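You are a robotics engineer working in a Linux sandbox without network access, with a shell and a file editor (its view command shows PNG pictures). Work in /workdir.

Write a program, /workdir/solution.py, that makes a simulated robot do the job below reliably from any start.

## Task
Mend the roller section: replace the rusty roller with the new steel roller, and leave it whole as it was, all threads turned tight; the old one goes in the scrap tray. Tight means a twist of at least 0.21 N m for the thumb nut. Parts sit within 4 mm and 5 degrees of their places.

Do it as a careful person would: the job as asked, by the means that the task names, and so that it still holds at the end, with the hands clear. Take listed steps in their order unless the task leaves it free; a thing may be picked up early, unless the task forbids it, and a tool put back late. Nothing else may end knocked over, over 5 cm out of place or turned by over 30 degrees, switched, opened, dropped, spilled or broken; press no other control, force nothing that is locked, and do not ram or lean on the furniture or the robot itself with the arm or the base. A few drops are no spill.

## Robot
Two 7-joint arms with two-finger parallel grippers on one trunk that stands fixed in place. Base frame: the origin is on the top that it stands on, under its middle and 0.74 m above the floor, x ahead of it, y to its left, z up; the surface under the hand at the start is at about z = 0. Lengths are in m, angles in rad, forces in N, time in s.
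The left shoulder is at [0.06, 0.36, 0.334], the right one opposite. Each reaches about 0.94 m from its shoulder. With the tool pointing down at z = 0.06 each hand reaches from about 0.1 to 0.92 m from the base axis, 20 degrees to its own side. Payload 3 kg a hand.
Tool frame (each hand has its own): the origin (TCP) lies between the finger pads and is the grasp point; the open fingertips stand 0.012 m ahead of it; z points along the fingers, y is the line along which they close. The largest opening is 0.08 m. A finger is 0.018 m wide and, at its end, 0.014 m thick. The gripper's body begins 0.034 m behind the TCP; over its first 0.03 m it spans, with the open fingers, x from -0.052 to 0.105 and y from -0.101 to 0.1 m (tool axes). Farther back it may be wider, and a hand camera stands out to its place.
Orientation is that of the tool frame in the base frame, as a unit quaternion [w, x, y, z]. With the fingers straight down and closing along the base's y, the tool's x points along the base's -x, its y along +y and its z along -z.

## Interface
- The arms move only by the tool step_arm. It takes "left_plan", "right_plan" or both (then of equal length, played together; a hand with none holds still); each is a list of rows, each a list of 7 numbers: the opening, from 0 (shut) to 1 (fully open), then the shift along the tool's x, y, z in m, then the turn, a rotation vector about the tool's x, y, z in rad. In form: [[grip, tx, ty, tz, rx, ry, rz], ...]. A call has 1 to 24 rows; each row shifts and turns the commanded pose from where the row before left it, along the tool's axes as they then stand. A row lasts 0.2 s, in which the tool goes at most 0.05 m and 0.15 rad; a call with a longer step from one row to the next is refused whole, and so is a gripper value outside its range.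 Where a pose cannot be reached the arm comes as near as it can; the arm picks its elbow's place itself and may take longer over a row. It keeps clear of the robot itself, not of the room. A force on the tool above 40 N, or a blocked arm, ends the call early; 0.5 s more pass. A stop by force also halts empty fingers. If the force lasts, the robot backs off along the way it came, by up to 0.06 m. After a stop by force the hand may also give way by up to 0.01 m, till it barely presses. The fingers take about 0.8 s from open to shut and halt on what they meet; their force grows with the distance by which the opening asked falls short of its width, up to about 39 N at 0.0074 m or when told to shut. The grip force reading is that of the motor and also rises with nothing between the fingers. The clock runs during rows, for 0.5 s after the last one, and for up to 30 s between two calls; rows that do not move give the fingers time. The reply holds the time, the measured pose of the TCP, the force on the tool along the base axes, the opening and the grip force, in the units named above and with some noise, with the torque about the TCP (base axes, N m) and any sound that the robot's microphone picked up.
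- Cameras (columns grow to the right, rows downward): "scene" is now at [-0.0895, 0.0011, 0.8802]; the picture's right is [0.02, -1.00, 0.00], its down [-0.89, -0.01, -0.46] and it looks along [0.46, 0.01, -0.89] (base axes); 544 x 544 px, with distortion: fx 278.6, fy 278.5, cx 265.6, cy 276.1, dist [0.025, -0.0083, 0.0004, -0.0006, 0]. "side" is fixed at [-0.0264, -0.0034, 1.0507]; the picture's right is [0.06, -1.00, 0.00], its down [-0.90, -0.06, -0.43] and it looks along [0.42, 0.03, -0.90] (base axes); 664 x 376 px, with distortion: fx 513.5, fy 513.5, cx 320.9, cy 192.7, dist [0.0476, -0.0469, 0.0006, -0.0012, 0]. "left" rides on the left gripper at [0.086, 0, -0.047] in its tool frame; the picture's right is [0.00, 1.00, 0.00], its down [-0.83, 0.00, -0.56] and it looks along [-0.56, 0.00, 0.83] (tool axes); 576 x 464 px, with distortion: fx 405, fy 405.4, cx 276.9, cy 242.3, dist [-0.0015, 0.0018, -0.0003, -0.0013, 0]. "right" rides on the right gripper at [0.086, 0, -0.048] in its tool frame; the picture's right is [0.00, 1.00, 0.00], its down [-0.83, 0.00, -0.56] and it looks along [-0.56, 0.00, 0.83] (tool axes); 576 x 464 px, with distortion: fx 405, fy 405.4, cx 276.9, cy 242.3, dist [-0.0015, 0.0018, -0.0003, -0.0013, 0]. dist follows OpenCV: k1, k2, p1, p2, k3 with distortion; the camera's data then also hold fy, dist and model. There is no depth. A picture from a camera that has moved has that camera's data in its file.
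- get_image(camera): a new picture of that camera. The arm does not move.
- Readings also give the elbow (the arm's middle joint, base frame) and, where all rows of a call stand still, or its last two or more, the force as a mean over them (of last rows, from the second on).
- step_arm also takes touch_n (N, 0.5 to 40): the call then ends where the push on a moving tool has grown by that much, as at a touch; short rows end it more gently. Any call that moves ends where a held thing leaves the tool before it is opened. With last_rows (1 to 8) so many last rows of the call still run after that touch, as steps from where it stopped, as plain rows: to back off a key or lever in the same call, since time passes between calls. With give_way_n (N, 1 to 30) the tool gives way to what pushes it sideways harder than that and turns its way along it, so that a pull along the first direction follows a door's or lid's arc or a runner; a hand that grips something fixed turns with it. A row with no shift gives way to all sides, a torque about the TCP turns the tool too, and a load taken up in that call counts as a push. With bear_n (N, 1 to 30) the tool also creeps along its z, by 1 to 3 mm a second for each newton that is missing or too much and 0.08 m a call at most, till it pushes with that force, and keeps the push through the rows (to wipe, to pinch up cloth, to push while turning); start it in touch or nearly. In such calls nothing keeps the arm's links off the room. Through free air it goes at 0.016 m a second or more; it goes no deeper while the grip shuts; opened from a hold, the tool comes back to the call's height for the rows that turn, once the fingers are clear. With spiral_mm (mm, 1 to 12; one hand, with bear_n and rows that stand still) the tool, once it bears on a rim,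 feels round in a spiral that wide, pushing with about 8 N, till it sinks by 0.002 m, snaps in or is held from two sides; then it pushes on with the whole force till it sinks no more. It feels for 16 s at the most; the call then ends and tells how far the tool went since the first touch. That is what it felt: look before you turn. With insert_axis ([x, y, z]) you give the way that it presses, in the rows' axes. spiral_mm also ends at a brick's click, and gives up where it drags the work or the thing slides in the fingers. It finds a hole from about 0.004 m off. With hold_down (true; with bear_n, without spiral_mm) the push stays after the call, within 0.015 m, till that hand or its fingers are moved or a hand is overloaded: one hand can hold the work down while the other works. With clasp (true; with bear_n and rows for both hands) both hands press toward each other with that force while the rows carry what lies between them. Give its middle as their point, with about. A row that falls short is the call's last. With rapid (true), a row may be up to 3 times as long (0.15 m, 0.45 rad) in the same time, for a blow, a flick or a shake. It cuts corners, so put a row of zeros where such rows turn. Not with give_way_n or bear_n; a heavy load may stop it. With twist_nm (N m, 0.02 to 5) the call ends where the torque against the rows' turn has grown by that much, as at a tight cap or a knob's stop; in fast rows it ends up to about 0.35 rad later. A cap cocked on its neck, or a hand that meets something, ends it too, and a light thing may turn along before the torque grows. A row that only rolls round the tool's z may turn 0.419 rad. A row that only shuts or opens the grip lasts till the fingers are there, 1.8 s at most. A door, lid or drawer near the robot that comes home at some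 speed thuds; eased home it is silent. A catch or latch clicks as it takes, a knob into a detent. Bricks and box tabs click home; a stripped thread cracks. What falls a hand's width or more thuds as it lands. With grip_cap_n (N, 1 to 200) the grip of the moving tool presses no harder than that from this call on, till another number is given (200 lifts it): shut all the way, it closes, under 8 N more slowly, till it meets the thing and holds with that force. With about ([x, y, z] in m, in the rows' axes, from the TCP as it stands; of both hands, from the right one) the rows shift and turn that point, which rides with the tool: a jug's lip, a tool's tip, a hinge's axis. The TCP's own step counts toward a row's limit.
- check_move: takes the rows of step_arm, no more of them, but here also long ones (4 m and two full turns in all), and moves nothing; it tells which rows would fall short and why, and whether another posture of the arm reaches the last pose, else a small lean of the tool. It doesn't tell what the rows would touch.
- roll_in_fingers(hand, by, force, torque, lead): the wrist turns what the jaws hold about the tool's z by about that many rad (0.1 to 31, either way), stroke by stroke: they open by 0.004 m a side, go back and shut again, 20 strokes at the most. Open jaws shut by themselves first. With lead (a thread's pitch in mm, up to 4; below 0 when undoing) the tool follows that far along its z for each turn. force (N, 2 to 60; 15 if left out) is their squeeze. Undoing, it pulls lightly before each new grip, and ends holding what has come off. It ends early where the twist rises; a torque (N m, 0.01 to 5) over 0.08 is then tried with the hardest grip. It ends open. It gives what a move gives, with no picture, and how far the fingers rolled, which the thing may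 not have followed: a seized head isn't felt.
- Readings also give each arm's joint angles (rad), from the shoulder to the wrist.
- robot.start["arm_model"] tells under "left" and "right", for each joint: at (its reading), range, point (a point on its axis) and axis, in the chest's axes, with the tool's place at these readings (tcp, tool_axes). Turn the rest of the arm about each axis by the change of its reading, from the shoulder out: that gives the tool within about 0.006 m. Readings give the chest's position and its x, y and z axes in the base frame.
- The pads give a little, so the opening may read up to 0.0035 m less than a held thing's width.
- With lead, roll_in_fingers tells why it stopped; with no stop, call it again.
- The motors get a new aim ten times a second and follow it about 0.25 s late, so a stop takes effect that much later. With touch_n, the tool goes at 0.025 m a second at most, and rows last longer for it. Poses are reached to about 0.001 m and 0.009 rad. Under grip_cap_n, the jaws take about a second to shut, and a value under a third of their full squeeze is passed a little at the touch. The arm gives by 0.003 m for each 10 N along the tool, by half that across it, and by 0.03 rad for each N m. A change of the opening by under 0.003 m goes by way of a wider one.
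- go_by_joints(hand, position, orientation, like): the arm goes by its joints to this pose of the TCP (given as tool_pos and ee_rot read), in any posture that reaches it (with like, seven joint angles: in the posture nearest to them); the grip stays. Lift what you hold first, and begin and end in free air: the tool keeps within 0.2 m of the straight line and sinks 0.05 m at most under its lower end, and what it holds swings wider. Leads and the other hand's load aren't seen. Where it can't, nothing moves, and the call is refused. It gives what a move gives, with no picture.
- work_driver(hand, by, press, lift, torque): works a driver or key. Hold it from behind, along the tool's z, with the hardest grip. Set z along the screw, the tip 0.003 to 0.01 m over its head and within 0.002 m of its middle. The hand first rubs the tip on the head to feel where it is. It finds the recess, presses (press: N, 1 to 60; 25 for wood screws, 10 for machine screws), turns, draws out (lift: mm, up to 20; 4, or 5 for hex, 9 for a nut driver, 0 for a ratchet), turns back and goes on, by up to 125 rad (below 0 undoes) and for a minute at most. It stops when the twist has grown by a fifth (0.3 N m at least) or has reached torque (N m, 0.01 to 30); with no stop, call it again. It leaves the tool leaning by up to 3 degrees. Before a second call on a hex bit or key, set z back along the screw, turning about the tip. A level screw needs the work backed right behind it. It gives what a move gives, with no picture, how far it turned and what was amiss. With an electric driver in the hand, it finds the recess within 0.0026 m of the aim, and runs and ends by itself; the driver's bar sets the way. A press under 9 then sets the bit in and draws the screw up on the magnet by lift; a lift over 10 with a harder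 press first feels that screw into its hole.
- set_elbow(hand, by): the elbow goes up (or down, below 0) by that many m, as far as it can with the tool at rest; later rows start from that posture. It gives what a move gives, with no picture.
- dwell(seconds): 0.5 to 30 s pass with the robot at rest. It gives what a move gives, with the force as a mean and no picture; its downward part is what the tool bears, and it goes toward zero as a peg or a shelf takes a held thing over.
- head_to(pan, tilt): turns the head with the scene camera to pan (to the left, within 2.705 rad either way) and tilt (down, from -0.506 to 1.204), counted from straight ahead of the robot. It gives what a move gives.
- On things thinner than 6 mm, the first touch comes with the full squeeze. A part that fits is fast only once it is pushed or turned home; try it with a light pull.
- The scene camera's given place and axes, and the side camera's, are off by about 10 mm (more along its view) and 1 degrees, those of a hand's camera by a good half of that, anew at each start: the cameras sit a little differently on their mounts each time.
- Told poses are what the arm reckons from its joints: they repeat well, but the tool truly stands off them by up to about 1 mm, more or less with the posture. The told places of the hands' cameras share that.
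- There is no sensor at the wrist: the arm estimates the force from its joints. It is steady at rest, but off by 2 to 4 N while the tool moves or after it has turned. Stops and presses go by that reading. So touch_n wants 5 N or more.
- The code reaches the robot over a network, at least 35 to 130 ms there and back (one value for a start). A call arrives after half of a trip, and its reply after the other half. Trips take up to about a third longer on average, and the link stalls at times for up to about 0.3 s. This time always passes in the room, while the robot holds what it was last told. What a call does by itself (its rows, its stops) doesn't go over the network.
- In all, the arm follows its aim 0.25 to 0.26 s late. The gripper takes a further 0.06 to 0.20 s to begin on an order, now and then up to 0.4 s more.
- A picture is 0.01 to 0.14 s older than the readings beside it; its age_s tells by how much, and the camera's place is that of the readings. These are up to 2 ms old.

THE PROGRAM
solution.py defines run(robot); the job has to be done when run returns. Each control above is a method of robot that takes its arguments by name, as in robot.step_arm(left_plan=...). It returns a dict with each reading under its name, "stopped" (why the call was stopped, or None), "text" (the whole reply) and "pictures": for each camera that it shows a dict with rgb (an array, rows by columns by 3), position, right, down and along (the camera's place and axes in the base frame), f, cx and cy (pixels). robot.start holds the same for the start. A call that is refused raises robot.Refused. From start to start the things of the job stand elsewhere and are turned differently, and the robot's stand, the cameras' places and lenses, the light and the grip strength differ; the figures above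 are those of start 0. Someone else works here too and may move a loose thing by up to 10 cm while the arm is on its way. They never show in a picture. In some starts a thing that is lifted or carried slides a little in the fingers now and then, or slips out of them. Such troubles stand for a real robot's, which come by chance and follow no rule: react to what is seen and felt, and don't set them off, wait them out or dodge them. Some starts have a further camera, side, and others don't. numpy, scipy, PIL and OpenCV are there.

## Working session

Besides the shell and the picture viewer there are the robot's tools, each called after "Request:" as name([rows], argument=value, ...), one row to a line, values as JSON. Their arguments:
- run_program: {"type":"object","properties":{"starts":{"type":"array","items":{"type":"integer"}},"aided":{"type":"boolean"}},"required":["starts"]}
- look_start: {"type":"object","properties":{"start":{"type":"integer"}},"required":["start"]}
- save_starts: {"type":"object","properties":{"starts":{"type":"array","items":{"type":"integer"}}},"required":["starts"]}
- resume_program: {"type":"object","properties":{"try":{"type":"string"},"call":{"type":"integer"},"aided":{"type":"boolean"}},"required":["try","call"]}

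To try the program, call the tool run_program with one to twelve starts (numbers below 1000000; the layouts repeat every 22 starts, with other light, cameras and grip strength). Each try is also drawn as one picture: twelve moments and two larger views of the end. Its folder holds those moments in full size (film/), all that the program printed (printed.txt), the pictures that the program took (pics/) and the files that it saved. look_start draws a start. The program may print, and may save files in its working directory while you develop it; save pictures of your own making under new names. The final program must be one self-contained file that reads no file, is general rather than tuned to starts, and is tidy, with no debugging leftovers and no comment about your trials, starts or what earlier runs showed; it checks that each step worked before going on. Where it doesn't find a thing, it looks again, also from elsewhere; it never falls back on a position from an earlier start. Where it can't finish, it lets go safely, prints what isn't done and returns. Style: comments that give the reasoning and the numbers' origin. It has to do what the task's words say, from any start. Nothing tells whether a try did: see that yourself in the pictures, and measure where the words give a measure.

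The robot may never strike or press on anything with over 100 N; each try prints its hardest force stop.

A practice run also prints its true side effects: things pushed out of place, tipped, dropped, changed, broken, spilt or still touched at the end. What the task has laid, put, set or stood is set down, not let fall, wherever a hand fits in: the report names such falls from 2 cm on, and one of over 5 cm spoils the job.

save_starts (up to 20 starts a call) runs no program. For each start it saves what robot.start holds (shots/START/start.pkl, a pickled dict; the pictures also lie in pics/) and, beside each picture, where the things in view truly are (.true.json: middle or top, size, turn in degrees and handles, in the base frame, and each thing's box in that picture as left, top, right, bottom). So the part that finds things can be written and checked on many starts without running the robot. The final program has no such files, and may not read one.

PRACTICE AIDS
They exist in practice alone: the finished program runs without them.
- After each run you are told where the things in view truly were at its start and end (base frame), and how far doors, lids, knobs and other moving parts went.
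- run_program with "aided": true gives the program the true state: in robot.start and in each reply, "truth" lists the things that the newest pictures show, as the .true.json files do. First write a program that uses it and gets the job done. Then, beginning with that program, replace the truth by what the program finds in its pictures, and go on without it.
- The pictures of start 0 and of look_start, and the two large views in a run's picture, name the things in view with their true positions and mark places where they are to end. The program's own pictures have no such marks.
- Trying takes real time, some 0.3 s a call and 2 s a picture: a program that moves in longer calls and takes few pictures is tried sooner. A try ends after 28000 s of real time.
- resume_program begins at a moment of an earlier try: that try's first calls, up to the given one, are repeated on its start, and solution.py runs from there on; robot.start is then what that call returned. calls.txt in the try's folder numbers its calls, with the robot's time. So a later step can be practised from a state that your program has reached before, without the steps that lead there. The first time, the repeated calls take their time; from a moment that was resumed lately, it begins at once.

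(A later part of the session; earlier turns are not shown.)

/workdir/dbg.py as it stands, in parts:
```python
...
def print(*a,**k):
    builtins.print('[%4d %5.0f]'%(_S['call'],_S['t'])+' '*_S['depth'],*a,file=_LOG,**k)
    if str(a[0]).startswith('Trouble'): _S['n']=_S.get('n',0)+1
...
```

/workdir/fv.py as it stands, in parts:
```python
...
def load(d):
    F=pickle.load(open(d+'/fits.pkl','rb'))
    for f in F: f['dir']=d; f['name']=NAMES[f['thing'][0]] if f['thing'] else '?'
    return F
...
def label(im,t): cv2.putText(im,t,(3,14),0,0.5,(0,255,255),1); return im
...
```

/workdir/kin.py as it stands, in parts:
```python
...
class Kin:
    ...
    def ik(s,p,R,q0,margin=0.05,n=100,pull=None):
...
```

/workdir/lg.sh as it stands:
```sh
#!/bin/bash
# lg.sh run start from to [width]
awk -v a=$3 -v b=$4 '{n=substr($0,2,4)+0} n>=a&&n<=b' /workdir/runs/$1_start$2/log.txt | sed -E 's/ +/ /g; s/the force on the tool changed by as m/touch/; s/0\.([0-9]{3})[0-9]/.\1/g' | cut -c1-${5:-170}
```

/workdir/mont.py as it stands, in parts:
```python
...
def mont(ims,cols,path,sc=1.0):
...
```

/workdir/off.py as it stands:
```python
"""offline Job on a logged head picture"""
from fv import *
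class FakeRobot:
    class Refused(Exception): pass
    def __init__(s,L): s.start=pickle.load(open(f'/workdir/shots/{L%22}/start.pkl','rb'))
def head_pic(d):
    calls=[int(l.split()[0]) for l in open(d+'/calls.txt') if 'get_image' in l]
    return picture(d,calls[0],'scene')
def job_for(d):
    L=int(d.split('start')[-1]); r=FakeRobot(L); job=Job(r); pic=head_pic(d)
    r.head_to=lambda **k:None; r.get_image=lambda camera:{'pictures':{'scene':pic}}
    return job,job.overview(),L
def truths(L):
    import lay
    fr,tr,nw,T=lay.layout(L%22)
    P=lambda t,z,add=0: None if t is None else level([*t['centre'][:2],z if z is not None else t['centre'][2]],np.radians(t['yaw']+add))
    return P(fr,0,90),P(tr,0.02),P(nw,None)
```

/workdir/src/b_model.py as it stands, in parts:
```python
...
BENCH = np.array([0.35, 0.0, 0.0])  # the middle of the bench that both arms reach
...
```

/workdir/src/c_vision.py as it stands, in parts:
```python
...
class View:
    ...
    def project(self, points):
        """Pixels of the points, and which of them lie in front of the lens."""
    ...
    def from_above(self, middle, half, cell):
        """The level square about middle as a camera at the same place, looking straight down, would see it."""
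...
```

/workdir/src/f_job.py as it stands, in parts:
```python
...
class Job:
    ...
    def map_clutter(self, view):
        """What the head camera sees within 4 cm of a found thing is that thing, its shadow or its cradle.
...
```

View /workdir/runs/039_start237/film.png

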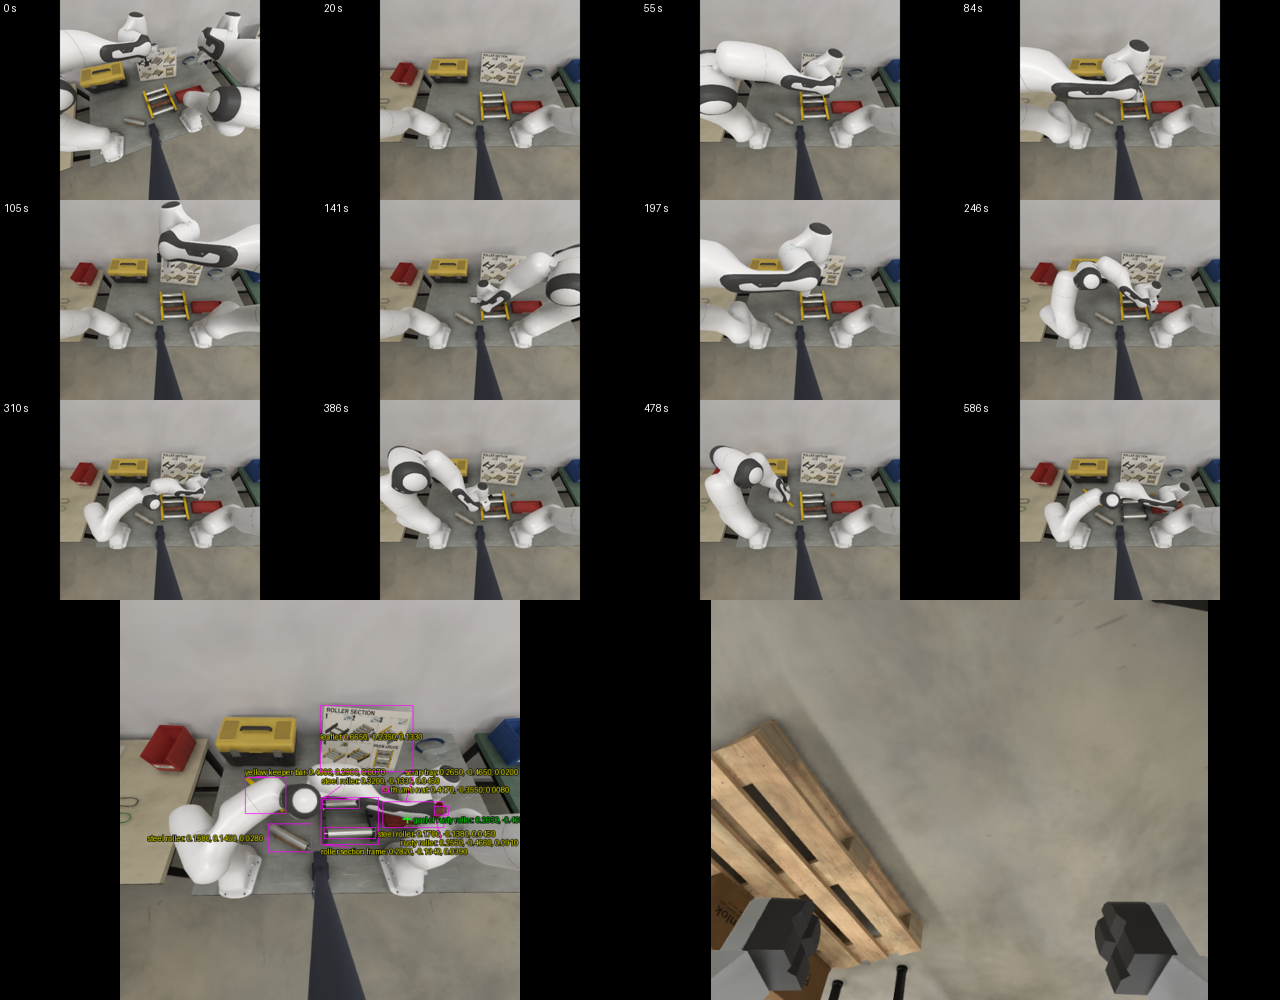

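```bash
cd /workdir && cat lay.py; python3 lay.py 2>&1 | head -30; cat kin.py; ./lg.sh 039 237 0 290 160 | grep -v measure | grep -v roll\ | head -90
```

```text
import json,glob,pickle,numpy as np
def things(s):
    th={}
    for f in glob.glob(f'shots/{s}/pics/*.true.json'):
        for t in json.load(open(f))['things']:
            if 'centre' in t: th[(t['name'],tuple(t['centre']))]=t
    return list(th.values())
def layout(s):
    T=things(s)+ (things(s+22) if s+22<40 else [])
    g=lambda n:[t for t in T if t['name']==n]
    fr=g('roller section frame'); tr=[t for t in T if 'tray' in t['name']]
    nw=[t for t in g('steel roller') if t['centre'][2]<0.04]
    return fr[0] if fr else None,tr[0] if tr else None,nw[0] if nw else None,T
if __name__=='__main__':
    for s in range(22):
        fr,tr,nw,T=layout(s)
        st=pickle.load(open(f'shots/{s}/start.pkl','rb'))
        f=lambda t: None if t is None else (t['centre'],t['yaw'])
        print(s,'F',f(fr),'T',f(tr),'N',f(nw),st['chest position'],np.round(st['arm_model']['left']['point'][1],3))
    print(sorted({t['name'] for s in range(40) for t in things(s)}))
0 F ([0.354, 0.014, 0.039], -80.0) T ([0.265, -0.315, 0.02], -90.0) N ([0.273, 0.345, 0.028], -71.0) [-0.0002, 0.0, 0.3339] [0.06 0.36 0.  ]
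1 F ([0.283, -0.036, 0.039], -94.0) T ([0.265, -0.365, 0.02], -90.0) N ([0.202, 0.291, 0.028], -104.0) [-0.0, -0.0, 0.334] [0.06 0.36 0.  ]
2 F ([0.224, -0.025, 0.039], -84.0) T ([0.265, -0.365, 0.02], -90.0) N ([0.343, 0.295, 0.028], -64.0) [0.0, -0.0, 0.3341] [0.06 0.36 0.  ]
3 F ([0.285, 0.085, 0.039], -84.0) T ([0.313, -0.144, 0.02], 0.0) N ([0.357, 0.388, 0.028], -74.0) [-0.0001, -0.0, 0.334] [0.06 0.36 0.  ]
4 F ([0.276, 0.13, 0.039], -81.0) T None N ([0.256, 0.428, 0.028], -56.0) [-0.0, -0.0001, 0.3341] [0.06 0.36 0.  ]
5 F ([0.385, 0.057, 0.039], -102.0) T ([0.265, -0.265, 0.02], -90.0) N ([0.32, 0.354, 0.028], -66.0) [0.0001, -0.0001, 0.334] [0.06 0.36 0.  ]
6 F ([0.341, -0.013, 0.039], -89.0) T ([0.265, -0.365, 0.02], -90.0) N ([0.245, 0.268, 0.028], -69.0) [-0.0001, -0.0002, 0.3339] [0.06 0.36 0.  ]
7 F ([0.266, -0.049, 0.039], -78.0) T ([0.265, -0.365, 0.02], -90.0) N ([0.331, 0.275, 0.028], -77.0) [0.0001, -0.0, 0.334] [0.06 0.36 0.  ]
8 F ([0.298, 0.003, 0.039], -77.0) T ([0.265, -0.365, 0.02], -90.0) N ([0.402, 0.345, 0.02], 93.0) [0.0001, -0.0001, 0.3341] [0.06 0.36 0.  ]
9 F ([0.279, 0.081, 0.039], -86.0) T ([0.265, -0.265, 0.02], -90.0) N ([0.346, 0.383, 0.028], -76.0) [-0.0, 0.0, 0.334] [0.06 0.36 0.  ]
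10 F ([0.282, 0.038, 0.039], -90.0) T ([0.265, -0.265, 0.02], -90.0) N ([0.386, 0.326, 0.02], 97.0) [-0.0, -0.0002, 0.334] [0.06 0.36 0.  ]
11 F ([0.309, -0.143, 0.039], -97.0) T ([0.265, -0.465, 0.02], -90.0) N ([0.176, 0.14, 0.028], -95.0) [-0.0, 0.0001, 0.334] [0.06 0.36 0.  ]
12 F ([0.311, 0.15, 0.039], -80.0) T ([0.265, -0.165, 0.02], -90.0) N ([0.422, 0.457, 0.02], 115.0) [-0.0001, 0.0, 0.3339] [0.06 0.36 0.  ]
13 F ([0.362, 0.07, 0.039], -88.0) T None N ([0.22, 0.329, 0.028], -125.0) [0.0001, -0.0, 0.334] [0.06 0.36 0.  ]
14 F ([0.376, -0.003, 0.039], -90.0) T ([0.265, -0.365, 0.02], -90.0) N ([0.205, 0.283, 0.028], -102.0) [0.0, -0.0001, 0.3343] [0.06 0.36 0.  ]
15 F ([0.336, -0.126, 0.039], -89.0) T ([0.265, -0.465, 0.02], -90.0) N ([0.174, 0.175, 0.02], 87.0) [0.0001, 0.0001, 0.3341] [0.06 0.36 0.  ]
16 F ([0.251, 0.037, 0.039], -89.0) T ([0.265, -0.265, 0.02], -90.0) N ([0.417, 0.256, 0.02], -12.0) [-0.0002, 0.0002, 0.3339] [0.06 0.36 0.  ]
17 F ([0.282, -0.134, 0.039], -88.0) T ([0.265, -0.465, 0.02], -90.0) N ([0.158, 0.145, 0.028], -120.0) [-0.0, -0.0, 0.3341] [0.06 0.36 0.  ]
18 F ([0.317, -0.029, 0.039], -95.0) T ([0.265, -0.365, 0.02], -90.0) N ([0.265, 0.29, 0.028], -74.0) [0.0001, -0.0001, 0.3341] [0.06 0.36 0.  ]
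19 F ([0.23, 0.064, 0.039], -85.0) T None N ([0.455, 0.361, 0.02], 43.0) [0.0, 0.0001, 0.3342] [0.06 0.36 0.  ]
20 F ([0.344, 0.066, 0.039], -94.0) T None N ([0.398, 0.338, 0.02], -116.0) [0.0001, 0.0001, 0.334] [0.06 0.36 0.  ]
21 F ([0.394, -0.027, 0.039], -91.0) T ([0.265, -0.365, 0.02], -90.0) N ([0.136, 0.16, 0.02], -90.0) [-0.0, -0.0001, 0.334] [0.06 0.36 0.  ]
['leaflet', 'roller cradle', 'roller section frame', 'rusty roller', 'safety goggles', 'scrap tray', 'steel roller', 'thumb nut', 'tool box', 'tool box lid', 'yellow keeper bar']
import numpy as np, pickle
from scipy.spatial.transform import Rotation as Rot
def rv(a,t):
    K=np.array([[0,-a[2],a[1]],[a[2],0,-a[0]],[-a[1],a[0],0]])
    return np.eye(3)+np.sin(t)*K+(1-np.cos(t))*K@K
class Kin:
    def __init__(s,start,side):
        m=start['arm_model'][side]
        c=np.array(start['chest position'])
        s.at=np.array(m['at']); s.rng=np.array(m['range'])
        s.pt=np.array(m['point'])+c; s.ax=np.array(m['axis']); s.ax/=np.linalg.norm(s.ax,axis=1)[:,None]
        s.tcp=np.array(m['tcp'])+c; s.R0=np.array(m['tool_axes']).T
    def fk(s,q):
        R=np.eye(3);t=np.zeros(3);P=[];A=[]
        for i in range(7):
            P.append(R@s.pt[i]+t);A.append(R@s.ax[i])
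            Q=rv(s.ax[i],q[i]-s.at[i])
            t=t+R@(s.pt[i]-Q@s.pt[i]);R=R@Q
        return R@s.tcp+t,R@s.R0,np.array(P),np.array(A)
    def ik(s,p,R,q0,margin=0.05,n=100,pull=None):
        q=np.array(q0,float)
        lo,hi=s.rng[:,0]+margin,s.rng[:,1]-margin
        for k in range(n):
            t,Q,P,A=s.fk(q)
            e=np.r_[p-t,0.3*Rot.from_matrix(R@Q.T).as_rotvec()]
            if np.linalg.norm(e)<2e-4: return q,0
            J=np.vstack([np.cross(A,t-P).T,0.3*A.T])
            free=np.ones(7)
            for _ in range(3):
                Jf=J*free
                d=Jf.T@np.linalg.solve(Jf@Jf.T+1e-4*np.eye(6),e)
                bad=((q<=lo)&(d<0))|((q>=hi)&(d>0))
                if not bad.any():break
                free[bad]=0
            d*=min(1,0.4/np.abs(d).max())
            q=np.clip(q+d,lo,hi)
        return q,np.linalg.norm(e)
[ 9 19] survey -
[ 9 19] overview -
[ 11 20] head_matches frame [ 0.3 -0.16 0.05] ERR [ 20. -22. 0.] 1.1 tilt 0 ; [ 0.43 -0.15 0.05] ERR [144. -14. 0.] 1.1 tilt 0
[ 11 20] head_matches scrap tray [ 0.29 -0.5 1.6 ] ; [ 0.29 -0.42 1.54] 
[ 11 20] head_matches new roller [0.17 0.13 1.07] ERR [ 12. -16. -8.] 1.2 tilt 0 ; [0.16 0.14 1.07] ERR [ -0. -10. -8.] 1.2 tilt 0
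[ 34 79] calibrate left share 0.93 mount [-.001 -.000 -0.005 .006 .002 -.007] frame [ .281 -.134 -.000 -.000 .000 .034] ERR [-0.1 -0.7 -0.2] -0.0 tilt 0
[ 62 140] calibrate right share 0.92 mount [-.001 .007 -.001 -.008 -.007 -.007] frame [ .281 -.135 -.000 0. .001 .029] ERR [-0.2 -1.1 -0.2] -0.3 tilt 0
[ 66 148] best_fit scrap tray 0.59 [ .262 -.465 .019 -.000 .000 1.5681] ERR [-2.1 -0.2 -0.5] -0.2 tilt 0
[ 69 156] best_fit scrap tray 0.66 [ .262 -.465 .019 -.000 -0. 1.5681] ERR [-2.6 -0.4 -0.1] -0.2 tilt 0
[ 72 168] best_fit new roller 0.84 [.157 .144 .027 0. .003 1.0493] ERR [-0.1 -0.8 -0.8] 0.1 tilt 0
[ 72 168] take_off thumb nut right
[ 101 218] grasp thumb nut [ .285 -.247 .081 -.002 0. -1.5369] in [ 0. 0. -0.009 0. 0. 0. ] gap .029 F 44.2 q [ 1.1 0.6 0.1 1.8 -0.1 0.7 -0.3]
[ 101 218] unscrew thumb nut left
[ 131 292] park left
[ 131 292] free_spots thumb nut [ 0.415 -0.355 1.9695] room 0.055
[ 136 313] stop: touch z .018 F [0.0, -1.0, -1.7] grip .028 44.5
[ 137 314] stop: touch z .018 F [0.1, 0.8, 1.1] grip .028 44.2
[ 143 324] take_off thumb nut left
[ 163 343] grasp thumb nut [ .278 -.018 .081 0. .002 -1.5397] in [ 0. -0. -0.009 0. 0. 0. ] gap .029 F 44.4 q [ 0.9 0.2 0.1 2.6 -0.1 0.3 -0.4]
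[ 163 343] unscrew thumb nut left
[ 193 416] park left
[ 193 416] free_spots thumb nut [0.43 0.11 .563] room 0.116
[ 197 431] stop: touch z .017 F [-1.3, 0.0, 1.1] grip .028 44.0
[ 198 432] stop: touch z .017 F [-0.1, -0.7, -0.6] grip .028 43.7
[ 203 439] take_off keeper left
[ 219 457] grasp keeper [ .293 -.248 .065 .008 .003 0.036 ] in [-0.007 0. -0.008 0. 0.002 0. ] gap .021 F 43.8 q [ 1.1 0.7 0.1 1.8 -0.1 0.7 1.3]
[ 222 460] check_hold keeper True 0.96 [-8.1 0.1 -8.8 -0. 0.1 1.1] ERR [-0.8 -0. -0.2] 0.1 tilt 0 | 0:185/186 4:18/21
[ 222 460] park left
[ 222 460] free_spots keeper [0.385 0.17 .822] room 0.060
[ 226 477] stop: touch z .015 F [-2.2, -0.6, 1.3] grip .021 43.5
[ 227 478] stop: touch z .015 F [0.8, -1.0, -1.5] grip .021 44.0
[ 232 484] take_off keeper left
[ 249 502] grasp keeper [ .285 -.020 0.065 0. 0.002 0.038 ] in [-0.007 0. -0.008 -0. 0.001 0. ] gap .021 F 43.7 q [ 0.4 0.3 0.5 2.6 -0.5 0.3 1.4]
[ 252 505] check_hold keeper True 0.98 [-7.6 0.1 -8.3 -0. 0.5 -0.2] ERR [ 0.1 -0.4 -0.2] 0.2 tilt 0 | 0:183/186 4:20/21
[ 252 505] park left
[ 252 505] free_spots keeper [0.4 0.29 .823] room 0.060
[ 256 521] stop: touch z .014 F [1.0, -0.1, -2.6] grip .021 44.0
[ 257 522] stop: touch z .014 F [0.4, 0.0, 1.4] grip .021 44.2
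[ 262 529] scrap rusty roller left
[ 282 552] grasp rusty roller [ .242 -.085 .050 .009 -.001 -1.534 ] in [ 0.05 -0. -0.005 0. 0.001 3.142] gap .039 F 44.2 q [ 0.3 0.6 0.8 2.4 -0.9 0.5 0.3]
[ 285 555] unreachable left [ 0.262 -0.43 0.029 0. 0.001 -1.573]
[ 286 555] unreachable left [ 0.262 -0.43 0.029 0. 0.001 -1.573]
[ 287 555] unreachable left [ 0.262 -0.43 0.029 0. 0.001 -1.573]
[ 288 555] unreachable left [ 0.263 -0.415 0.029 0. 0.001 -1.573]
[ 289 555] unreachable left [ 0.263 -0.415 0.029 0. 0.001 -1.573]
[ 290 555] wary leg left [ 0.24 -0.08 0.11 0.01 -0. -1.54]
```

```bash
cd /workdir && ./lg.sh 039 239 150 198 200 | head -50; ./lg.sh 039 239 470 510 200 | head -60
```

```text
[ 158 345] grasp thumb nut [.219 .177 .080 .000 .002 1.6543] in [-0. 0. -0.009 0. 0. 0. ] gap .029 F 38.6 q [ 1.2 0.5 0.1 2.2 -0.1 0.5 -0.3]
[ 158 345] unscrew thumb nut right
[ 188 422] park right
[ 188 422] free_spots thumb nut [ 0.505 0.23 -1.4247] room 0.072
[ 189 422] unreachable right [ 0.505 0.23 0.016 0. 0. -1.425]
[ 190 422] unreachable right [ 0.505 0.23 0.016 0. 0. -1.425]
[ 191 422] unreachable right [ 0.505 0.23 0.016 0. 0. -1.425]
[ 192 422] unreachable right [ 0.49 0.23 0.016 0. 0. -0.247]
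[ 193 422] unreachable right [ 0.49 0.23 0.016 0. 0. -0.247]
[ 194 422] unreachable right [ 0.49 0.23 0.016 0. 0. -0.247]
[ 195 422] unreachable right [ 0.505 0.23 0.016 0. 0. -1.032]
[ 196 422] unreachable right [ 0.505 0.23 0.016 0. 0. -1.032]
[ 197 422] unreachable right [ 0.505 0.23 0.016 0. 0. -1.032]
[ 198 422] unreachable right [ 0.505 0.23 0.016 0. 0. -0.639]
[ 475 884] check_hold keeper True 0.87 [ -7.3 -0. -11.1 -0. 9.1 3137.1] ERR [ 0.2 -0.3 -0.4] -0.4 tilt 0 | 0:186/186 4:10/21
[ 476 884] measure frame 0.85 [ .228 .063 .000 0. -.000 .084] d [-0.4 0.6 0.1 -0. -0.9 -4.2] ERR [-1.2 0.6 0.5] -0.2 tilt 0 | 0:2/17 2:25/25 6:46/46 7:14/23 8:42/43 24:22/25 25:10/10 26:68/71
[ 484 895] stop: touch z .068 F [-0.4, 0.2, 0.2] grip .021 38.6
[ 485 897] stop: touch z .068 F [0.2, -1.5, 2.9] grip .021 39.0
[ 485 897] seat keeper off [ 0.3 -0.1 -0.2] q [ 0.8 0.5 0.5 2.2 -0.5 0.5 -1.6]
[ 491 907] measure keeper 1.00 [ .218 .176 0.057 -.002 .002 .082] d [-1.1 -0.7 -0.4 -0.3 3.1 -1.5] ERR [-0.7 -0.5 -0. ] -0.3 tilt 0 | 0:108/108 2:8/8 4:6/6 6:8/8
[ 491 907] confirm keeper off [-0.9 -0.7 -0.6 -2.8 2.8]
[ 491 907] put_on thumb nut right
[ 494 911] measure thumb nut 0.87 [ .274 .229 .006 -.000 .000 0. ] d [-0.5 -0.4 0.1 0.3 -0.1 0. ] ERR [-0.4 -1.3 -1.3] 0.0 tilt 0 | 0:14/18 2:8/8
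[ 494 911] drag thumb nut right
[ 494 911] ways_out thumb nut 2 [[0.149, 0.013, 0.0], [0.199, 0.017, 0.0]]
[ 506 945] measure thumb nut 0.87 [ .275 .230 .006 .000 -.000 -0. ] d [ 0.5 0.5 -0.1 0.1 -0.6 -0. ] ERR [ 0.1 -0.8 -1.5] 0.0 tilt 0 | 0:13/18 3:8/8
[ 506 945] drag thumb nut left
[ 506 945] ways_out thumb nut 2 [[0.149, 0.013, 0.0], [0.199, 0.017, 0.0]]
[ 506 945] Trouble: neither arm reaches the thumb nut.
[ 506 945] recover left
[ 508 951] put_on thumb nut left
```

```bash
cd /workdir && ./lg.sh 039 239 0 160 180 | grep -v measure | grep -v "roll " | head -50; cat t35.py; cat t37.py; ls runs/039_start239/pics | head -50
```

```text
[ 10 21] survey -
[ 10 21] overview -
[ 12 22] head_matches frame [0.25 0.06 0.05] ERR [24. 0. 0.] -1.9 tilt 0 ; [0.38 0.07 0.05] ERR [152. 8. 0.] -1.9 tilt 0
[ 12 22] head_matches scrap tray [ 0.29 -0.27 1.54] ; [ 0.29 -0.19 1.6 ] 
[ 12 22] head_matches new roller [0.48 0.37 0.76] ERR [30. 11. 0.] 0.7 tilt 0 ; [0.49 0.36 0.71] ERR [39. -1. 0.] -2.2 tilt 0
[ 35 87] calibrate right share 0.94 mount [ .001 -.004 -.001 0. 0.003 .002] frame [ .228 .063 0. -.000 .000 .083] ERR [-1.6 -0.6 0. ] -0.2 tilt 0
[ 63 151] calibrate left share 0.94 mount [ .004 .002 -.005 -0.003 .008 -.000] frame [ .229 .062 -.000 .000 .000 .087] ERR [-0.5 -1.1 -0.2] 0.0 tilt 0
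[ 66 158] best_fit scrap tray 1.00 [ .264 -.265 .019 -.000 .000 1.5679] ERR [-0.7 -0.9 -0.5] -0.2 tilt 0
[ 69 169] best_fit new roller 0.93 [ .455 .359 .018 -0. -.001 .745] ERR [ 0.4 -1.1 -1.1] -0.3 tilt 0
[ 69 169] take_off thumb nut left
[ 89 199] grasp thumb nut [ .239 -.049 .081 .004 -.004 -1.4873] in [ 0. 0. -0.009 0. 0. 0. ] gap .029 F 38.9 q [ 0.6 0.3 0.5 2.6 -0.4 0.4 -0.1]
[ 89 199] unscrew thumb nut left
[ 119 273] park left
[ 119 273] free_spots thumb nut [ 0.43 -0.19 .459] room 0.070
[ 123 289] stop: touch z .017 F [0.2, 1.7, 0.9] grip .028 38.6
[ 124 290] stop: touch z .017 F [-0.1, -0.1, 0.0] grip .028 39.6
[ 129 298] take_off thumb nut left
[ 158 345] grasp thumb nut [.219 .177 .080 .000 .002 1.6543] in [-0. 0. -0.009 0. 0. 0. ] gap .029 F 38.6 q [ 1.2 0.5 0.1 2.2 -0.1 0.5 -0.3]
[ 158 345] unscrew thumb nut right
"""parking of nuts and keepers, offline"""
from off import *
import multiprocessing as mp
D='029_start154 035_start199 029_start156 030_start179 030_start180 035_start203 030_start182 030_start183 029_start162 035_start207 030_start186 029_start165 030_start188 035_start211 035_start212 035_start213'.split()+sys.argv[1:]
def one(d):
    d='runs/'+d; F=load(d); job,view,L=job_for(d)
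    first=next(f for f in F if all(p is not None for p in f['poses']) and f['by']!='calibrate' and f['name'].startswith('nut'))
    for t,p in zip(job.things,first['poses']): t.pose=p
    job.map_clutter(view); job.arm=[a for a in job.arms if a.side==first['side']][0]
    ab=view.from_above(BENCH,0.6,0.003); im=ab.rgb.astype(np.uint8).copy(); txt='L%2d'%(L%22)
    for group in (job.nuts,job.keepers):
        for t in sorted(group,key=lambda t:not job.serves(t.pose)):
            arm=job.arm=job.arms_for(t.pose)[0]
            yaw=arm.easy_yaw(t.pose)+STROKE if t.round else arm.facing(t.pose)
            arm.pose=level(t.pose[:3]*FLAT+t.carry*UP,yaw); job.held=t; job.in_hand=inverse(t.hold(0) if t.round else t.holds[0])
            s=job.free_spots(t)[0]; h=job.hand_for(s)
            txt+=' | %s %2.0f %2.0f %2.0f d%2.0f'%(arm.side[0],*[min(99,1000*job.room(p).min()) for p in (point(s,t.spine())*FLAT,point(h,HAND),point(h,FINGERS))],100*apart(s,t.pose))
            t.pose=s; job.held=None
            cv2.polylines(im,[ab.project(point(s,np.array([[1,1,0],[1,-1,0],[-1,-1,0],[-1,1,0]])*t.size/2))[0].round().astype(np.int32)],True,(0,255,0) if arm.side=='left' else (0,0,255),1)
    return txt,label(np.rot90(im)[70:300].copy(),'L%d'%(L%22))
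with mp.Pool(8) as p: R=p.map(one,D)
print('\n'.join(r[0] for r in R)); mont([r[1] for r in R],4,'v/a.png')
"""t37.py RUN_start:call ... pictures at or after those calls"""
from fv import *
ims=[]
for a in sys.argv[1:]:
    d,c=a.split(':'); d='runs/'+d
    calls=[int(l.split()[0]) for l in open(d+'/calls.txt') if 'get_image' in l]
    pics=sorted((p for p in glob.glob(d+'/pics/*.png') if '/000_' not in p),key=lambda p:int(p.split('/')[-1].split('_')[0]))
    k=next(k for k,x in enumerate(calls) if x>=int(c)); ims.append(label(cv2.imread(pics[k])[...,::-1].copy(),'%s %d'%(d[5:],calls[k])))
mont(ims,3 if len(ims)!=4 else 2,'v/a.png',0.8)
000_left.json
000_left.png
000_right.json
000_right.png
000_scene.json
000_scene.png
000_side.json
000_side.png
015_scene.json
015_scene.png
025_right.json
025_right.png
029_right.json
029_right.png
033_right.json
033_right.png
039_right.json
039_right.png
043_right.json
043_right.png
046_right.json
046_right.png
063_left.json
063_left.png
067_left.json
067_left.png
071_left.json
071_left.png
076_left.json
076_left.png
079_left.json
079_left.png
083_left.json
083_left.png
086_left.json
086_left.png
090_left.json
090_left.png
094_left.json
094_left.png
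097_left.json
097_left.png
160_left.json
160_left.png
173_right.json
173_right.png
177_right.json
177_right.png
283_right.json
283_right.png
```

View /workdir/runs/039_start239/film.png

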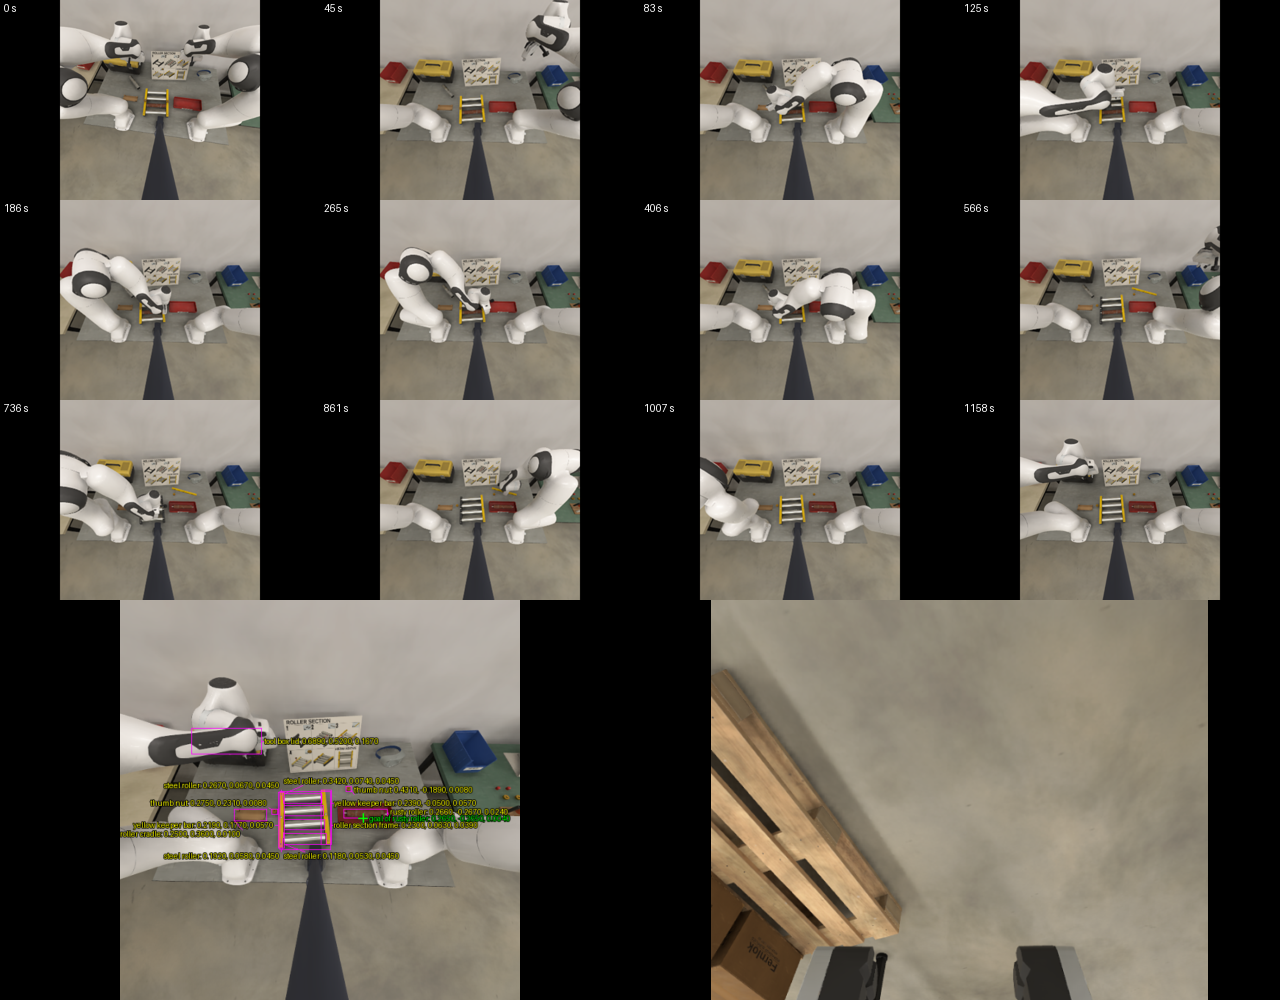

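```bash
cd /workdir && cat off.py; cat > t40.py <<'EOF'
"""clutter maps: t40.py RUN_startN ..."""
from off import *
import multiprocessing as mp
def one(d):
    d='runs/'+d; F=load(d); job,view,L=job_for(d)
    first=next(f for f in F if all(p is not None for p in f['poses']) and f['by']!='calibrate' and f['name'].startswith('nut'))
    for t,p in zip(job.things,first['poses']): t.pose=p
    job.map_clutter(view)
    ab=view.from_above(BENCH,0.7,0.003); im=ab.rgb.astype(np.uint8).copy()
    for tree,c in ((job.low_clutter,(0,255,0)),(job.tall_clutter,(255,0,0))):
        px=ab.project(np.c_[tree.data,np.zeros(len(tree.data))])[0].round().astype(int); px=px[((px>=0)&(px<len(im))).all(axis=1)]
        im[px[:,1],px[:,0]]=c
    return label(np.rot90(im)[70:360].copy(),'L%d'%(L%22))
with mp.Pool(2) as p: R=p.map(one,sys.argv[1:])
mont(R,3,'v/a.png')
EOF
export OMP_NUM_THREADS=1; python3 t40.py $(cd runs; ls -d 039_start*)
```

```text
"""offline Job on a logged head picture"""
from fv import *
class FakeRobot:
    class Refused(Exception): pass
    def __init__(s,L): s.start=pickle.load(open(f'/workdir/shots/{L%22}/start.pkl','rb'))
def head_pic(d):
    calls=[int(l.split()[0]) for l in open(d+'/calls.txt') if 'get_image' in l]
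    return picture(d,calls[0],'scene')
def job_for(d):
    L=int(d.split('start')[-1]); r=FakeRobot(L); job=Job(r); pic=head_pic(d)
    r.head_to=lambda **k:None; r.get_image=lambda camera:{'pictures':{'scene':pic}}
    return job,job.overview(),L
def truths(L):
    import lay
    fr,tr,nw,T=lay.layout(L%22)
    P=lambda t,z,add=0: None if t is None else level([*t['centre'][:2],z if z is not None else t['centre'][2]],np.radians(t['yaw']+add))
    return P(fr,0,90),P(tr,0.02),P(nw,None)
```

View /workdir/v/a.png

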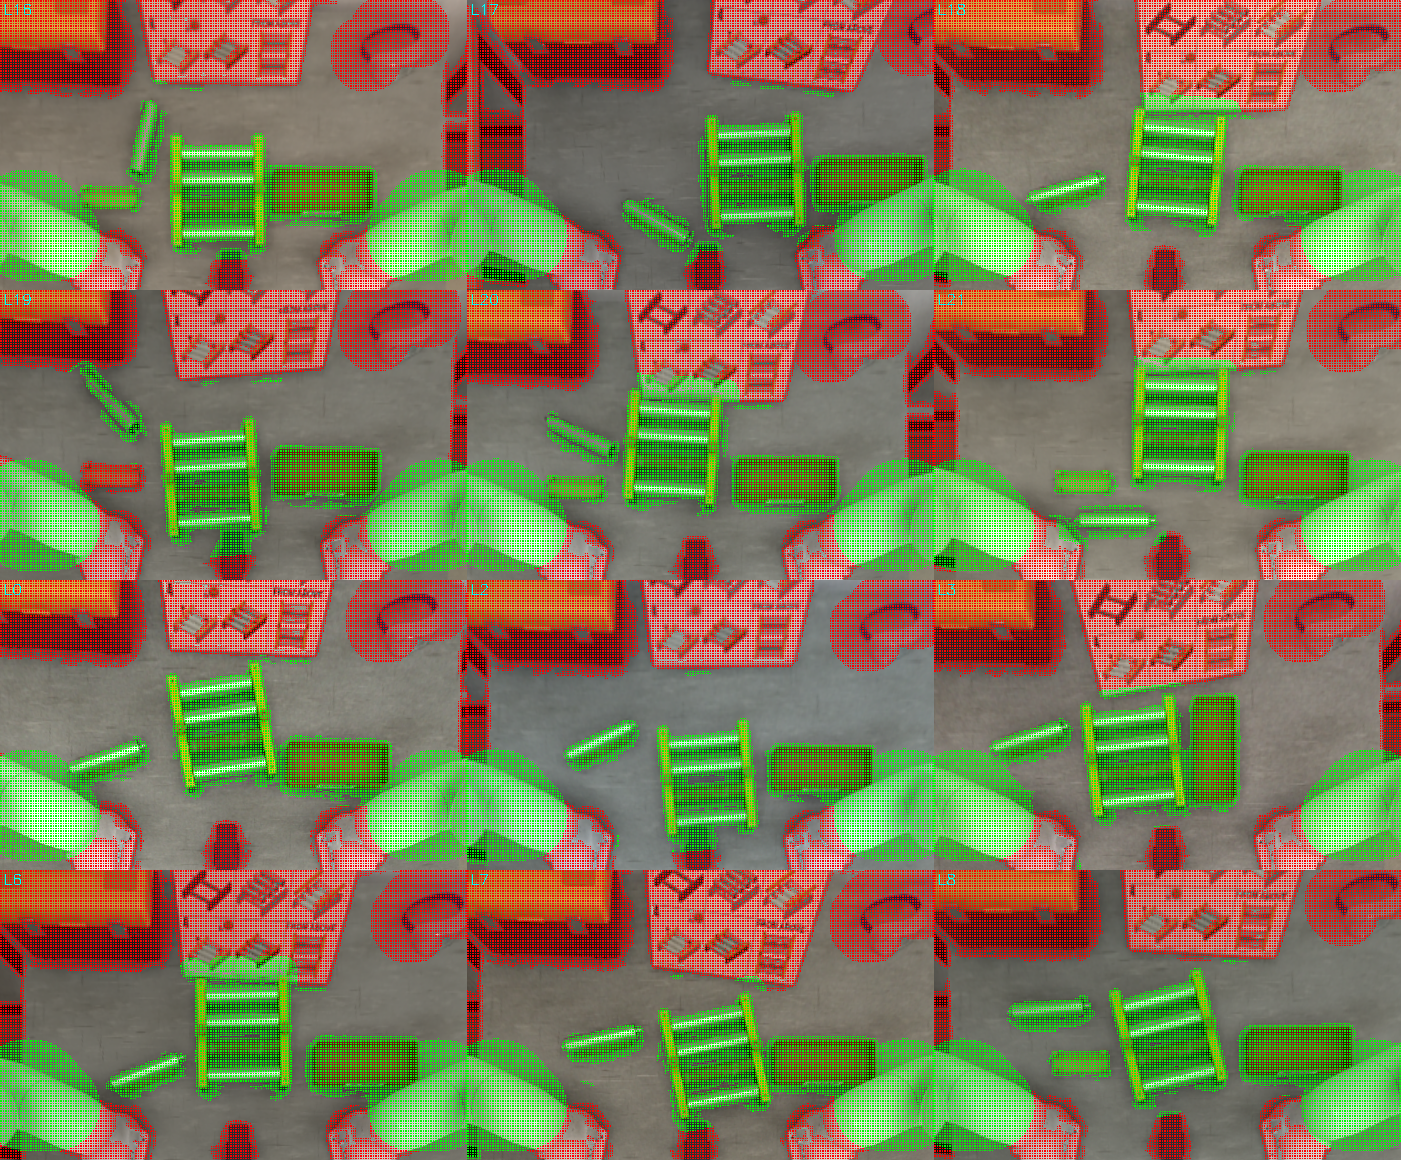

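```bash
cd /workdir && for r in "029 165" "035 213"; do echo "== $r"; ./lg.sh $r 0 999 170 | awk '/scrap rusty/{p=1} /put_on/{p=0} p' | grep -v measure | head -30; done; grep -n "step_arm\|check_move" runs/039_start237/calls.txt | sed -n '215,240p' | cut -c1-200
```

```text
== 029 165
[ 256 493] scrap rusty roller left
[ 271 511] grasp rusty roller [ .277 -.089 .050 .005 .003 -1.684 ] in [ 0.05 -0. -0.005 0. 0.001 -0. ] gap .039 F 38.8 q [ 0.1 0.7 0.9 2.3 -1. 0.6 0.1]
[ 274 514] wary leg left [ 0.28 -0.09 0.12 0.01 0.01 -1.68]
[ 275 515] wary leg left [ 0.28 -0.09 0.12 0.01 0.01 -1.68]
[ 276 516] wary leg left [ 0.39 -0.23 0.12 0. 0. -1.63]
[ 278 525] wary leg left [ 0.26 -0.37 0.12 0. -0. -1.57]
[ 280 533] wary leg left [ 0.26 -0.37 0.12 0. -0. -1.57]
[ 281 534] wary leg left [ 0.26 -0.37 0.12 0. -0. -1.57]
[ 283 535] check_hold rusty roller True 0.98 [50.2 -0.2 -5.7 0. 1. -0.5] ERR [-0.2 0.1 -0.7] -0.4 tilt 0 | 0:47/47 2:47/47 3:52/52 5:69/73
[ 287 544] Trouble: the rusty roller did not touch down.
[ 287 544] recover left
[ 288 548] scrap rusty roller left
[ 289 548] unreachable left [ 0.265 -0.416 0.029 0. -0.002 -1.572]
[ 290 548] unreachable left [ 0.265 -0.416 0.029 0. -0.002 -1.572]
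[ 291 548] unreachable left [ 0.265 -0.416 0.029 0. -0.002 -1.572]
[ 292 548] wary leg left [ 0.26 -0.41 0.11 -0. -0. -1.57]
[ 293 549] wary leg left [ 0.26 -0.41 0.12 -0. -0. -1.57]
[ 294 550] wary leg left [ 0.35 -0.3 0.12 -0. -0. -1.57]
[ 296 557] wary leg left [ 0.27 -0.36 0.12 0. -0. -1.57]
[ 297 562] wary leg left [ 0.27 -0.36 0.12 0. -0. -1.57]
[ 298 562] wary leg left [ 0.27 -0.36 0.12 0. -0. -1.57]
[ 300 563] check_hold rusty roller True 0.98 [50.3 -0.3 -5.9 0. 3.2 -1. ] ERR [ 0.4 -0. -0.6] -0.2 tilt 0 | 0:47/47 2:46/47 3:52/52 5:68/73
[ 304 571] stop: touch z .029 F [-0.2, -2.0, -3.6] grip .039 38.7
[ 305 572] stop: touch z .029 F [0.2, -0.7, -2.3] grip .039 39.0
[ 308 576] wary leg left [ 0.26 -0.4 0.06 -0. -0. -1.57]
[ 309 577] wary leg left [ 0.25 -0.36 0.32 -0. -0. -1.57]
[ 312 589] wary leg left [ 0.26 -0.36 0.32 -0. -0. -2.36]
[ 313 592] wary leg left [ 0.27 -0.36 0.32 0. 0. -3.15]
[ 314 594] wary leg left [ 0.27 -0.36 0.18 0. 0. -3.15]
[ 316 601] wary leg left [ 0.27 -0.36 0.18 0. 0. -3.15]
== 035 213
[ 254 506] scrap rusty roller left
[ 270 527] grasp rusty roller [ .296 -0.076 .052 .002 -.008 -1.5482] in [ 0.05 0. -0.005 0. -0.001 -0. ] gap .039 F 42.8 q [ 0.4 0.5 0.6 2.4 -0.7 0.4 -0. ]
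[ 273 530] unreachable left [ 0.264 -0.417 0.029 0. -0. -1.574]
[ 274 530] unreachable left [ 0.264 -0.417 0.029 0. -0. -1.574]
[ 275 530] unreachable left [ 0.264 -0.417 0.029 0. -0. -1.574]
[ 276 530] wary leg left [ 0.3 -0.08 0.12 0. -0.01 -1.55]
[ 277 532] wary leg left [ 0.3 -0.08 0.12 0. -0.01 -1.55]
[ 278 534] wary leg left [ 0.37 -0.13 0.12 0. -0. -1.56]
[ 279 538] wary leg left [ 0.26 -0.36 0.12 0. -0. -1.57]
[ 282 549] wary leg left [ 0.26 -0.36 0.12 0. -0. -1.57]
[ 283 550] wary leg left [ 0.26 -0.36 0.12 0. -0. -1.57]
[ 285 551] check_hold rusty roller True 0.94 [50.7 -0.3 -8. -0. 14.5 -1.4] ERR [-1.6 -0. 1.2] -0.1 tilt 1 | 0:32/32 2:35/35 3:54/55 5:60/73
[ 289 558] stop: touch z .031 F [0.1, 0.2, -2.0] grip .039 43.0
[ 290 560] stop: touch z .031 F [0.0, -0.9, -2.4] grip .039 43.2
[ 293 562] wary leg left [ 0.27 -0.4 0.06 -0. -0.01 -1.58]
[ 294 563] wary leg left [ 0.26 -0.36 0.32 -0. -0.01 -1.58]
[ 297 576] wary leg left [ 0.26 -0.36 0.32 -0. -0.01 -2.36]
[ 298 578] wary leg left [ 0.27 -0.36 0.32 0. 0. -3.15]
[ 299 580] wary leg left [ 0.27 -0.36 0.18 0. 0. -3.15]
[ 301 587] wary leg left [ 0.27 -0.36 0.18 0. 0. -3.15]
275:275 545.5 s step_arm
276:276 546.2 s step_arm
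277:277 547.0 s step_arm
278:278 547.7 s step_arm
279:279 548.6 s step_arm
280:280 549.4 s step_arm
281:281 550.2 s step_arm
282:282 551.5 s step_arm
283:283 553.1 s step_arm
284:284 554.6 s step_arm
285:285 555.5 s check_move
286:286 555.5 s check_move
287:287 555.6 s check_move
288:288 556.3 s check_move
289:289 556.4 s check_move
290:290 556.4 s check_move
291:291 557.2 s step_arm
292:292 558.4 s step_arm
293:293 562.3 s step_arm
294:294 567.7 s step_arm
295:295 571.6 s step_arm
296:296 572.5 s step_arm
297:297 573.2 s step_arm
300:300 574.8 s step_arm
301:301 578.8 s step_arm
302:302 581.1 s step_arm
```

```bash
cd /workdir && cat > t41.py <<'EOF'
from kin import *
import sys
st=pickle.load(open('shots/17/start.pkl','rb')); K=Kin(st,'right'); print(K.rng.round(2))
rng=np.random.default_rng(0)
OVER=np.diag([-1.,1,-1])
def best(p,yaw,roll):
    R=Rot.from_euler('xyz',[roll,0,yaw]).as_matrix()@OVER; out=[]
    for k in range(25):
        q0=np.array([rng.uniform(-1.5,1.5),rng.uniform(-0.6,0.8),rng.uniform(-1,1),2.7,rng.uniform(-1,1),0.5,rng.uniform(-2,2)])
        q,e=K.ik(np.array(p),R,q0,margin=0.03,n=60)
        if e==0: out.append(q)
    return out
for y in (-0.43,-0.465,-0.5,-0.515):
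  for yaw in (-1.57,1.57):
    for roll in (0,0.15,0.3):
        r=roll*np.sign(yaw)
        for z in (0.029,0.115):
            o=best([0.265,y,z],yaw,r); print(y,yaw,roll,z,len(o),o[0].round(2) if o else '')
EOF
export OMP_NUM_THREADS=1; python3 t41.py
```

```text
[[-2.86  2.86]
 [-1.73  1.73]
 [-2.86  2.86]
 [ 0.1   3.04]
 [-2.86  2.86]
 [-0.58  3.12]
 [-3.65  2.08]]
-0.43 -1.57 0 0.029 17 [ 0.53  0.26 -0.42  2.94  1.89  0.11 -0.2 ]
-0.43 -1.57 0 0.115 5 [ 1.15  0.23 -1.67  2.81 -2.55 -0.43 -2.65]
-0.43 -1.57 0.15 0.029 18 [-1.56 -0.92  1.95  2.98  1.64  0.91  0.32]
-0.43 -1.57 0.15 0.115 4 [ 0.74  0.25 -1.13  2.68 -2.81 -0.52 -2.27]
-0.43 -1.57 0.3 0.029 24 [ 0.47  0.67 -0.87  2.59 -2.31 -0.55 -2.74]
-0.43 -1.57 0.3 0.115 11 [-1.29 -1.06  1.47  3.01  1.11  1.22  0.55]
-0.43 1.57 0 0.029 20 [ 0.25  0.24 -0.18  2.92  1.95  0.05 -3.44]
-0.43 1.57 0 0.115 3 [-2.03 -0.12  1.59  2.77 -2.82 -0.39  0.83]
-0.43 1.57 0.15 0.029 21 [-0.33  0.41  0.14  2.62  2.83 -0.28  1.68]
-0.43 1.57 0.15 0.115 7 [ 0.85  0.31 -1.28  2.69 -2.67 -0.55  0.71]
-0.43 1.57 0.3 0.029 24 [-1.11  0.17  0.61  3.01 -0.74  0.35 -1.32]
-0.43 1.57 0.3 0.115 22 [ 0.73 -0.93 -1.38  3.01 -1.11  1.22 -1.08]
-0.465 -1.57 0 0.029 13 [-0.05  0.25 -0.04  2.9   1.86  0.01 -0.38]
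-0.465 -1.57 0 0.115 3 [ 0.92  0.41 -1.65  2.82 -2.24 -0.54 -3.14]
-0.465 -1.57 0.15 0.029 24 [ 0.59  0.26 -0.65  3.01  1.07  0.17  0.43]
-0.465 -1.57 0.15 0.115 0 
-0.465 -1.57 0.3 0.029 21 [ 0.67  0.25 -0.85  3.    0.46  0.3   0.91]
-0.465 -1.57 0.3 0.115 20 [ 0.5  -0.59 -1.15  3.01 -0.88  0.94  1.79]
-0.465 1.57 0 0.029 25 [ 1.   -0.58 -2.05  2.97 -1.79  0.52 -0.88]
-0.465 1.57 0 0.115 4 [ 0.78  0.15 -1.38  2.73 -2.76 -0.41  0.62]
-0.465 1.57 0.15 0.029 24 [-1.67 -1.07  1.95  2.95  1.67  1.03 -2.94]
-0.465 1.57 0.15 0.115 2 [ 0.64  0.31 -1.18  2.65 -2.73 -0.55  0.65]
-0.465 1.57 0.3 0.029 23 [-0.81  0.14  0.25  2.99 -0.63  0.33 -1.5 ]
-0.465 1.57 0.3 0.115 18 [-1.46 -1.09  1.51  2.97  1.12  1.21 -2.72]
-0.5 -1.57 0 0.029 21 [-0.13  0.25 -0.1   2.9   1.66  0.03 -0.32]
-0.5 -1.57 0 0.115 1 [ 0.44  0.17 -1.16  2.67 -2.75 -0.43 -2.64]
-0.5 -1.57 0.15 0.029 24 [-0.8   0.17  0.02  2.99 -0.88  0.14  1.67]
-0.5 -1.57 0.15 0.115 23 [ 1.57  1.03 -1.66  3.01  1.23  1.07  0.24]
-0.5 -1.57 0.3 0.029 23 [ 0.98  0.59 -1.07  2.89  1.08  0.55  0.38]
-0.5 -1.57 0.3 0.115 17 [ 0.68 -1.55 -1.56  2.89 -1.43  1.82  2.02]
-0.5 1.57 0 0.029 22 [-1.08  0.25  0.11  2.9  -1.67  0.03 -0.88]
-0.5 1.57 0 0.115 9 [-1.9   0.4   1.54  2.76  2.27 -0.54  2.  ]
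-0.5 1.57 0.15 0.029 24 [-0.89  0.47  0.55  2.62  2.27 -0.39  2.05]
-0.5 1.57 0.15 0.115 24 [-2.65  1.15  1.66  2.99 -1.36  1.32 -1.25]
-0.5 1.57 0.3 0.029 25 [-0.8   0.57  0.46  2.49  2.42 -0.55  1.9 ]
-0.5 1.57 0.3 0.115 19 [ 0.03 -0.32 -0.67  3.   -0.56  0.74 -1.68]
-0.515 -1.57 0 0.029 23 [-0.9   0.25  0.5   3.    0.98 -0.14  0.19]
-0.515 -1.57 0 0.115 6 [ 0.6   0.4  -1.48  2.72 -2.29 -0.54 -3.21]
-0.515 -1.57 0.15 0.029 23 [ 1.34 -0.32 -2.28  2.91 -1.28  0.38  1.9 ]
-0.515 -1.57 0.15 0.115 19 [ 0.33 -0.63 -1.24  3.01 -1.05  0.84  1.68]
-0.515 -1.57 0.3 0.029 25 [ 1.21  1.11 -1.19  2.83  1.43  1.04  0.17]
-0.515 -1.57 0.3 0.115 19 [-0.85 -0.26  0.31  3.   -0.13  0.65  1.13]
-0.515 1.57 0 0.029 24 [-0.39  0.25 -0.5   3.01 -0.97 -0.14 -1.49]
-0.515 1.57 0 0.115 6 [ 1.24 -0.4  -1.66  2.72  2.29 -0.55  1.92]
-0.515 1.57 0.15 0.029 21 [-1.65 -1.69  2.    2.91  1.86  1.61 -3.01]
-0.515 1.57 0.15 0.115 20 [ 0.33 -0.63 -1.24  3.01 -1.05  0.84 -1.46]
-0.515 1.57 0.3 0.029 21 [ 1.85 -0.21 -2.61  2.9  -0.84  0.42 -1.49]
-0.515 1.57 0.3 0.115 16 [-0.87 -0.26  0.33  3.   -0.12  0.65 -2.02]
```

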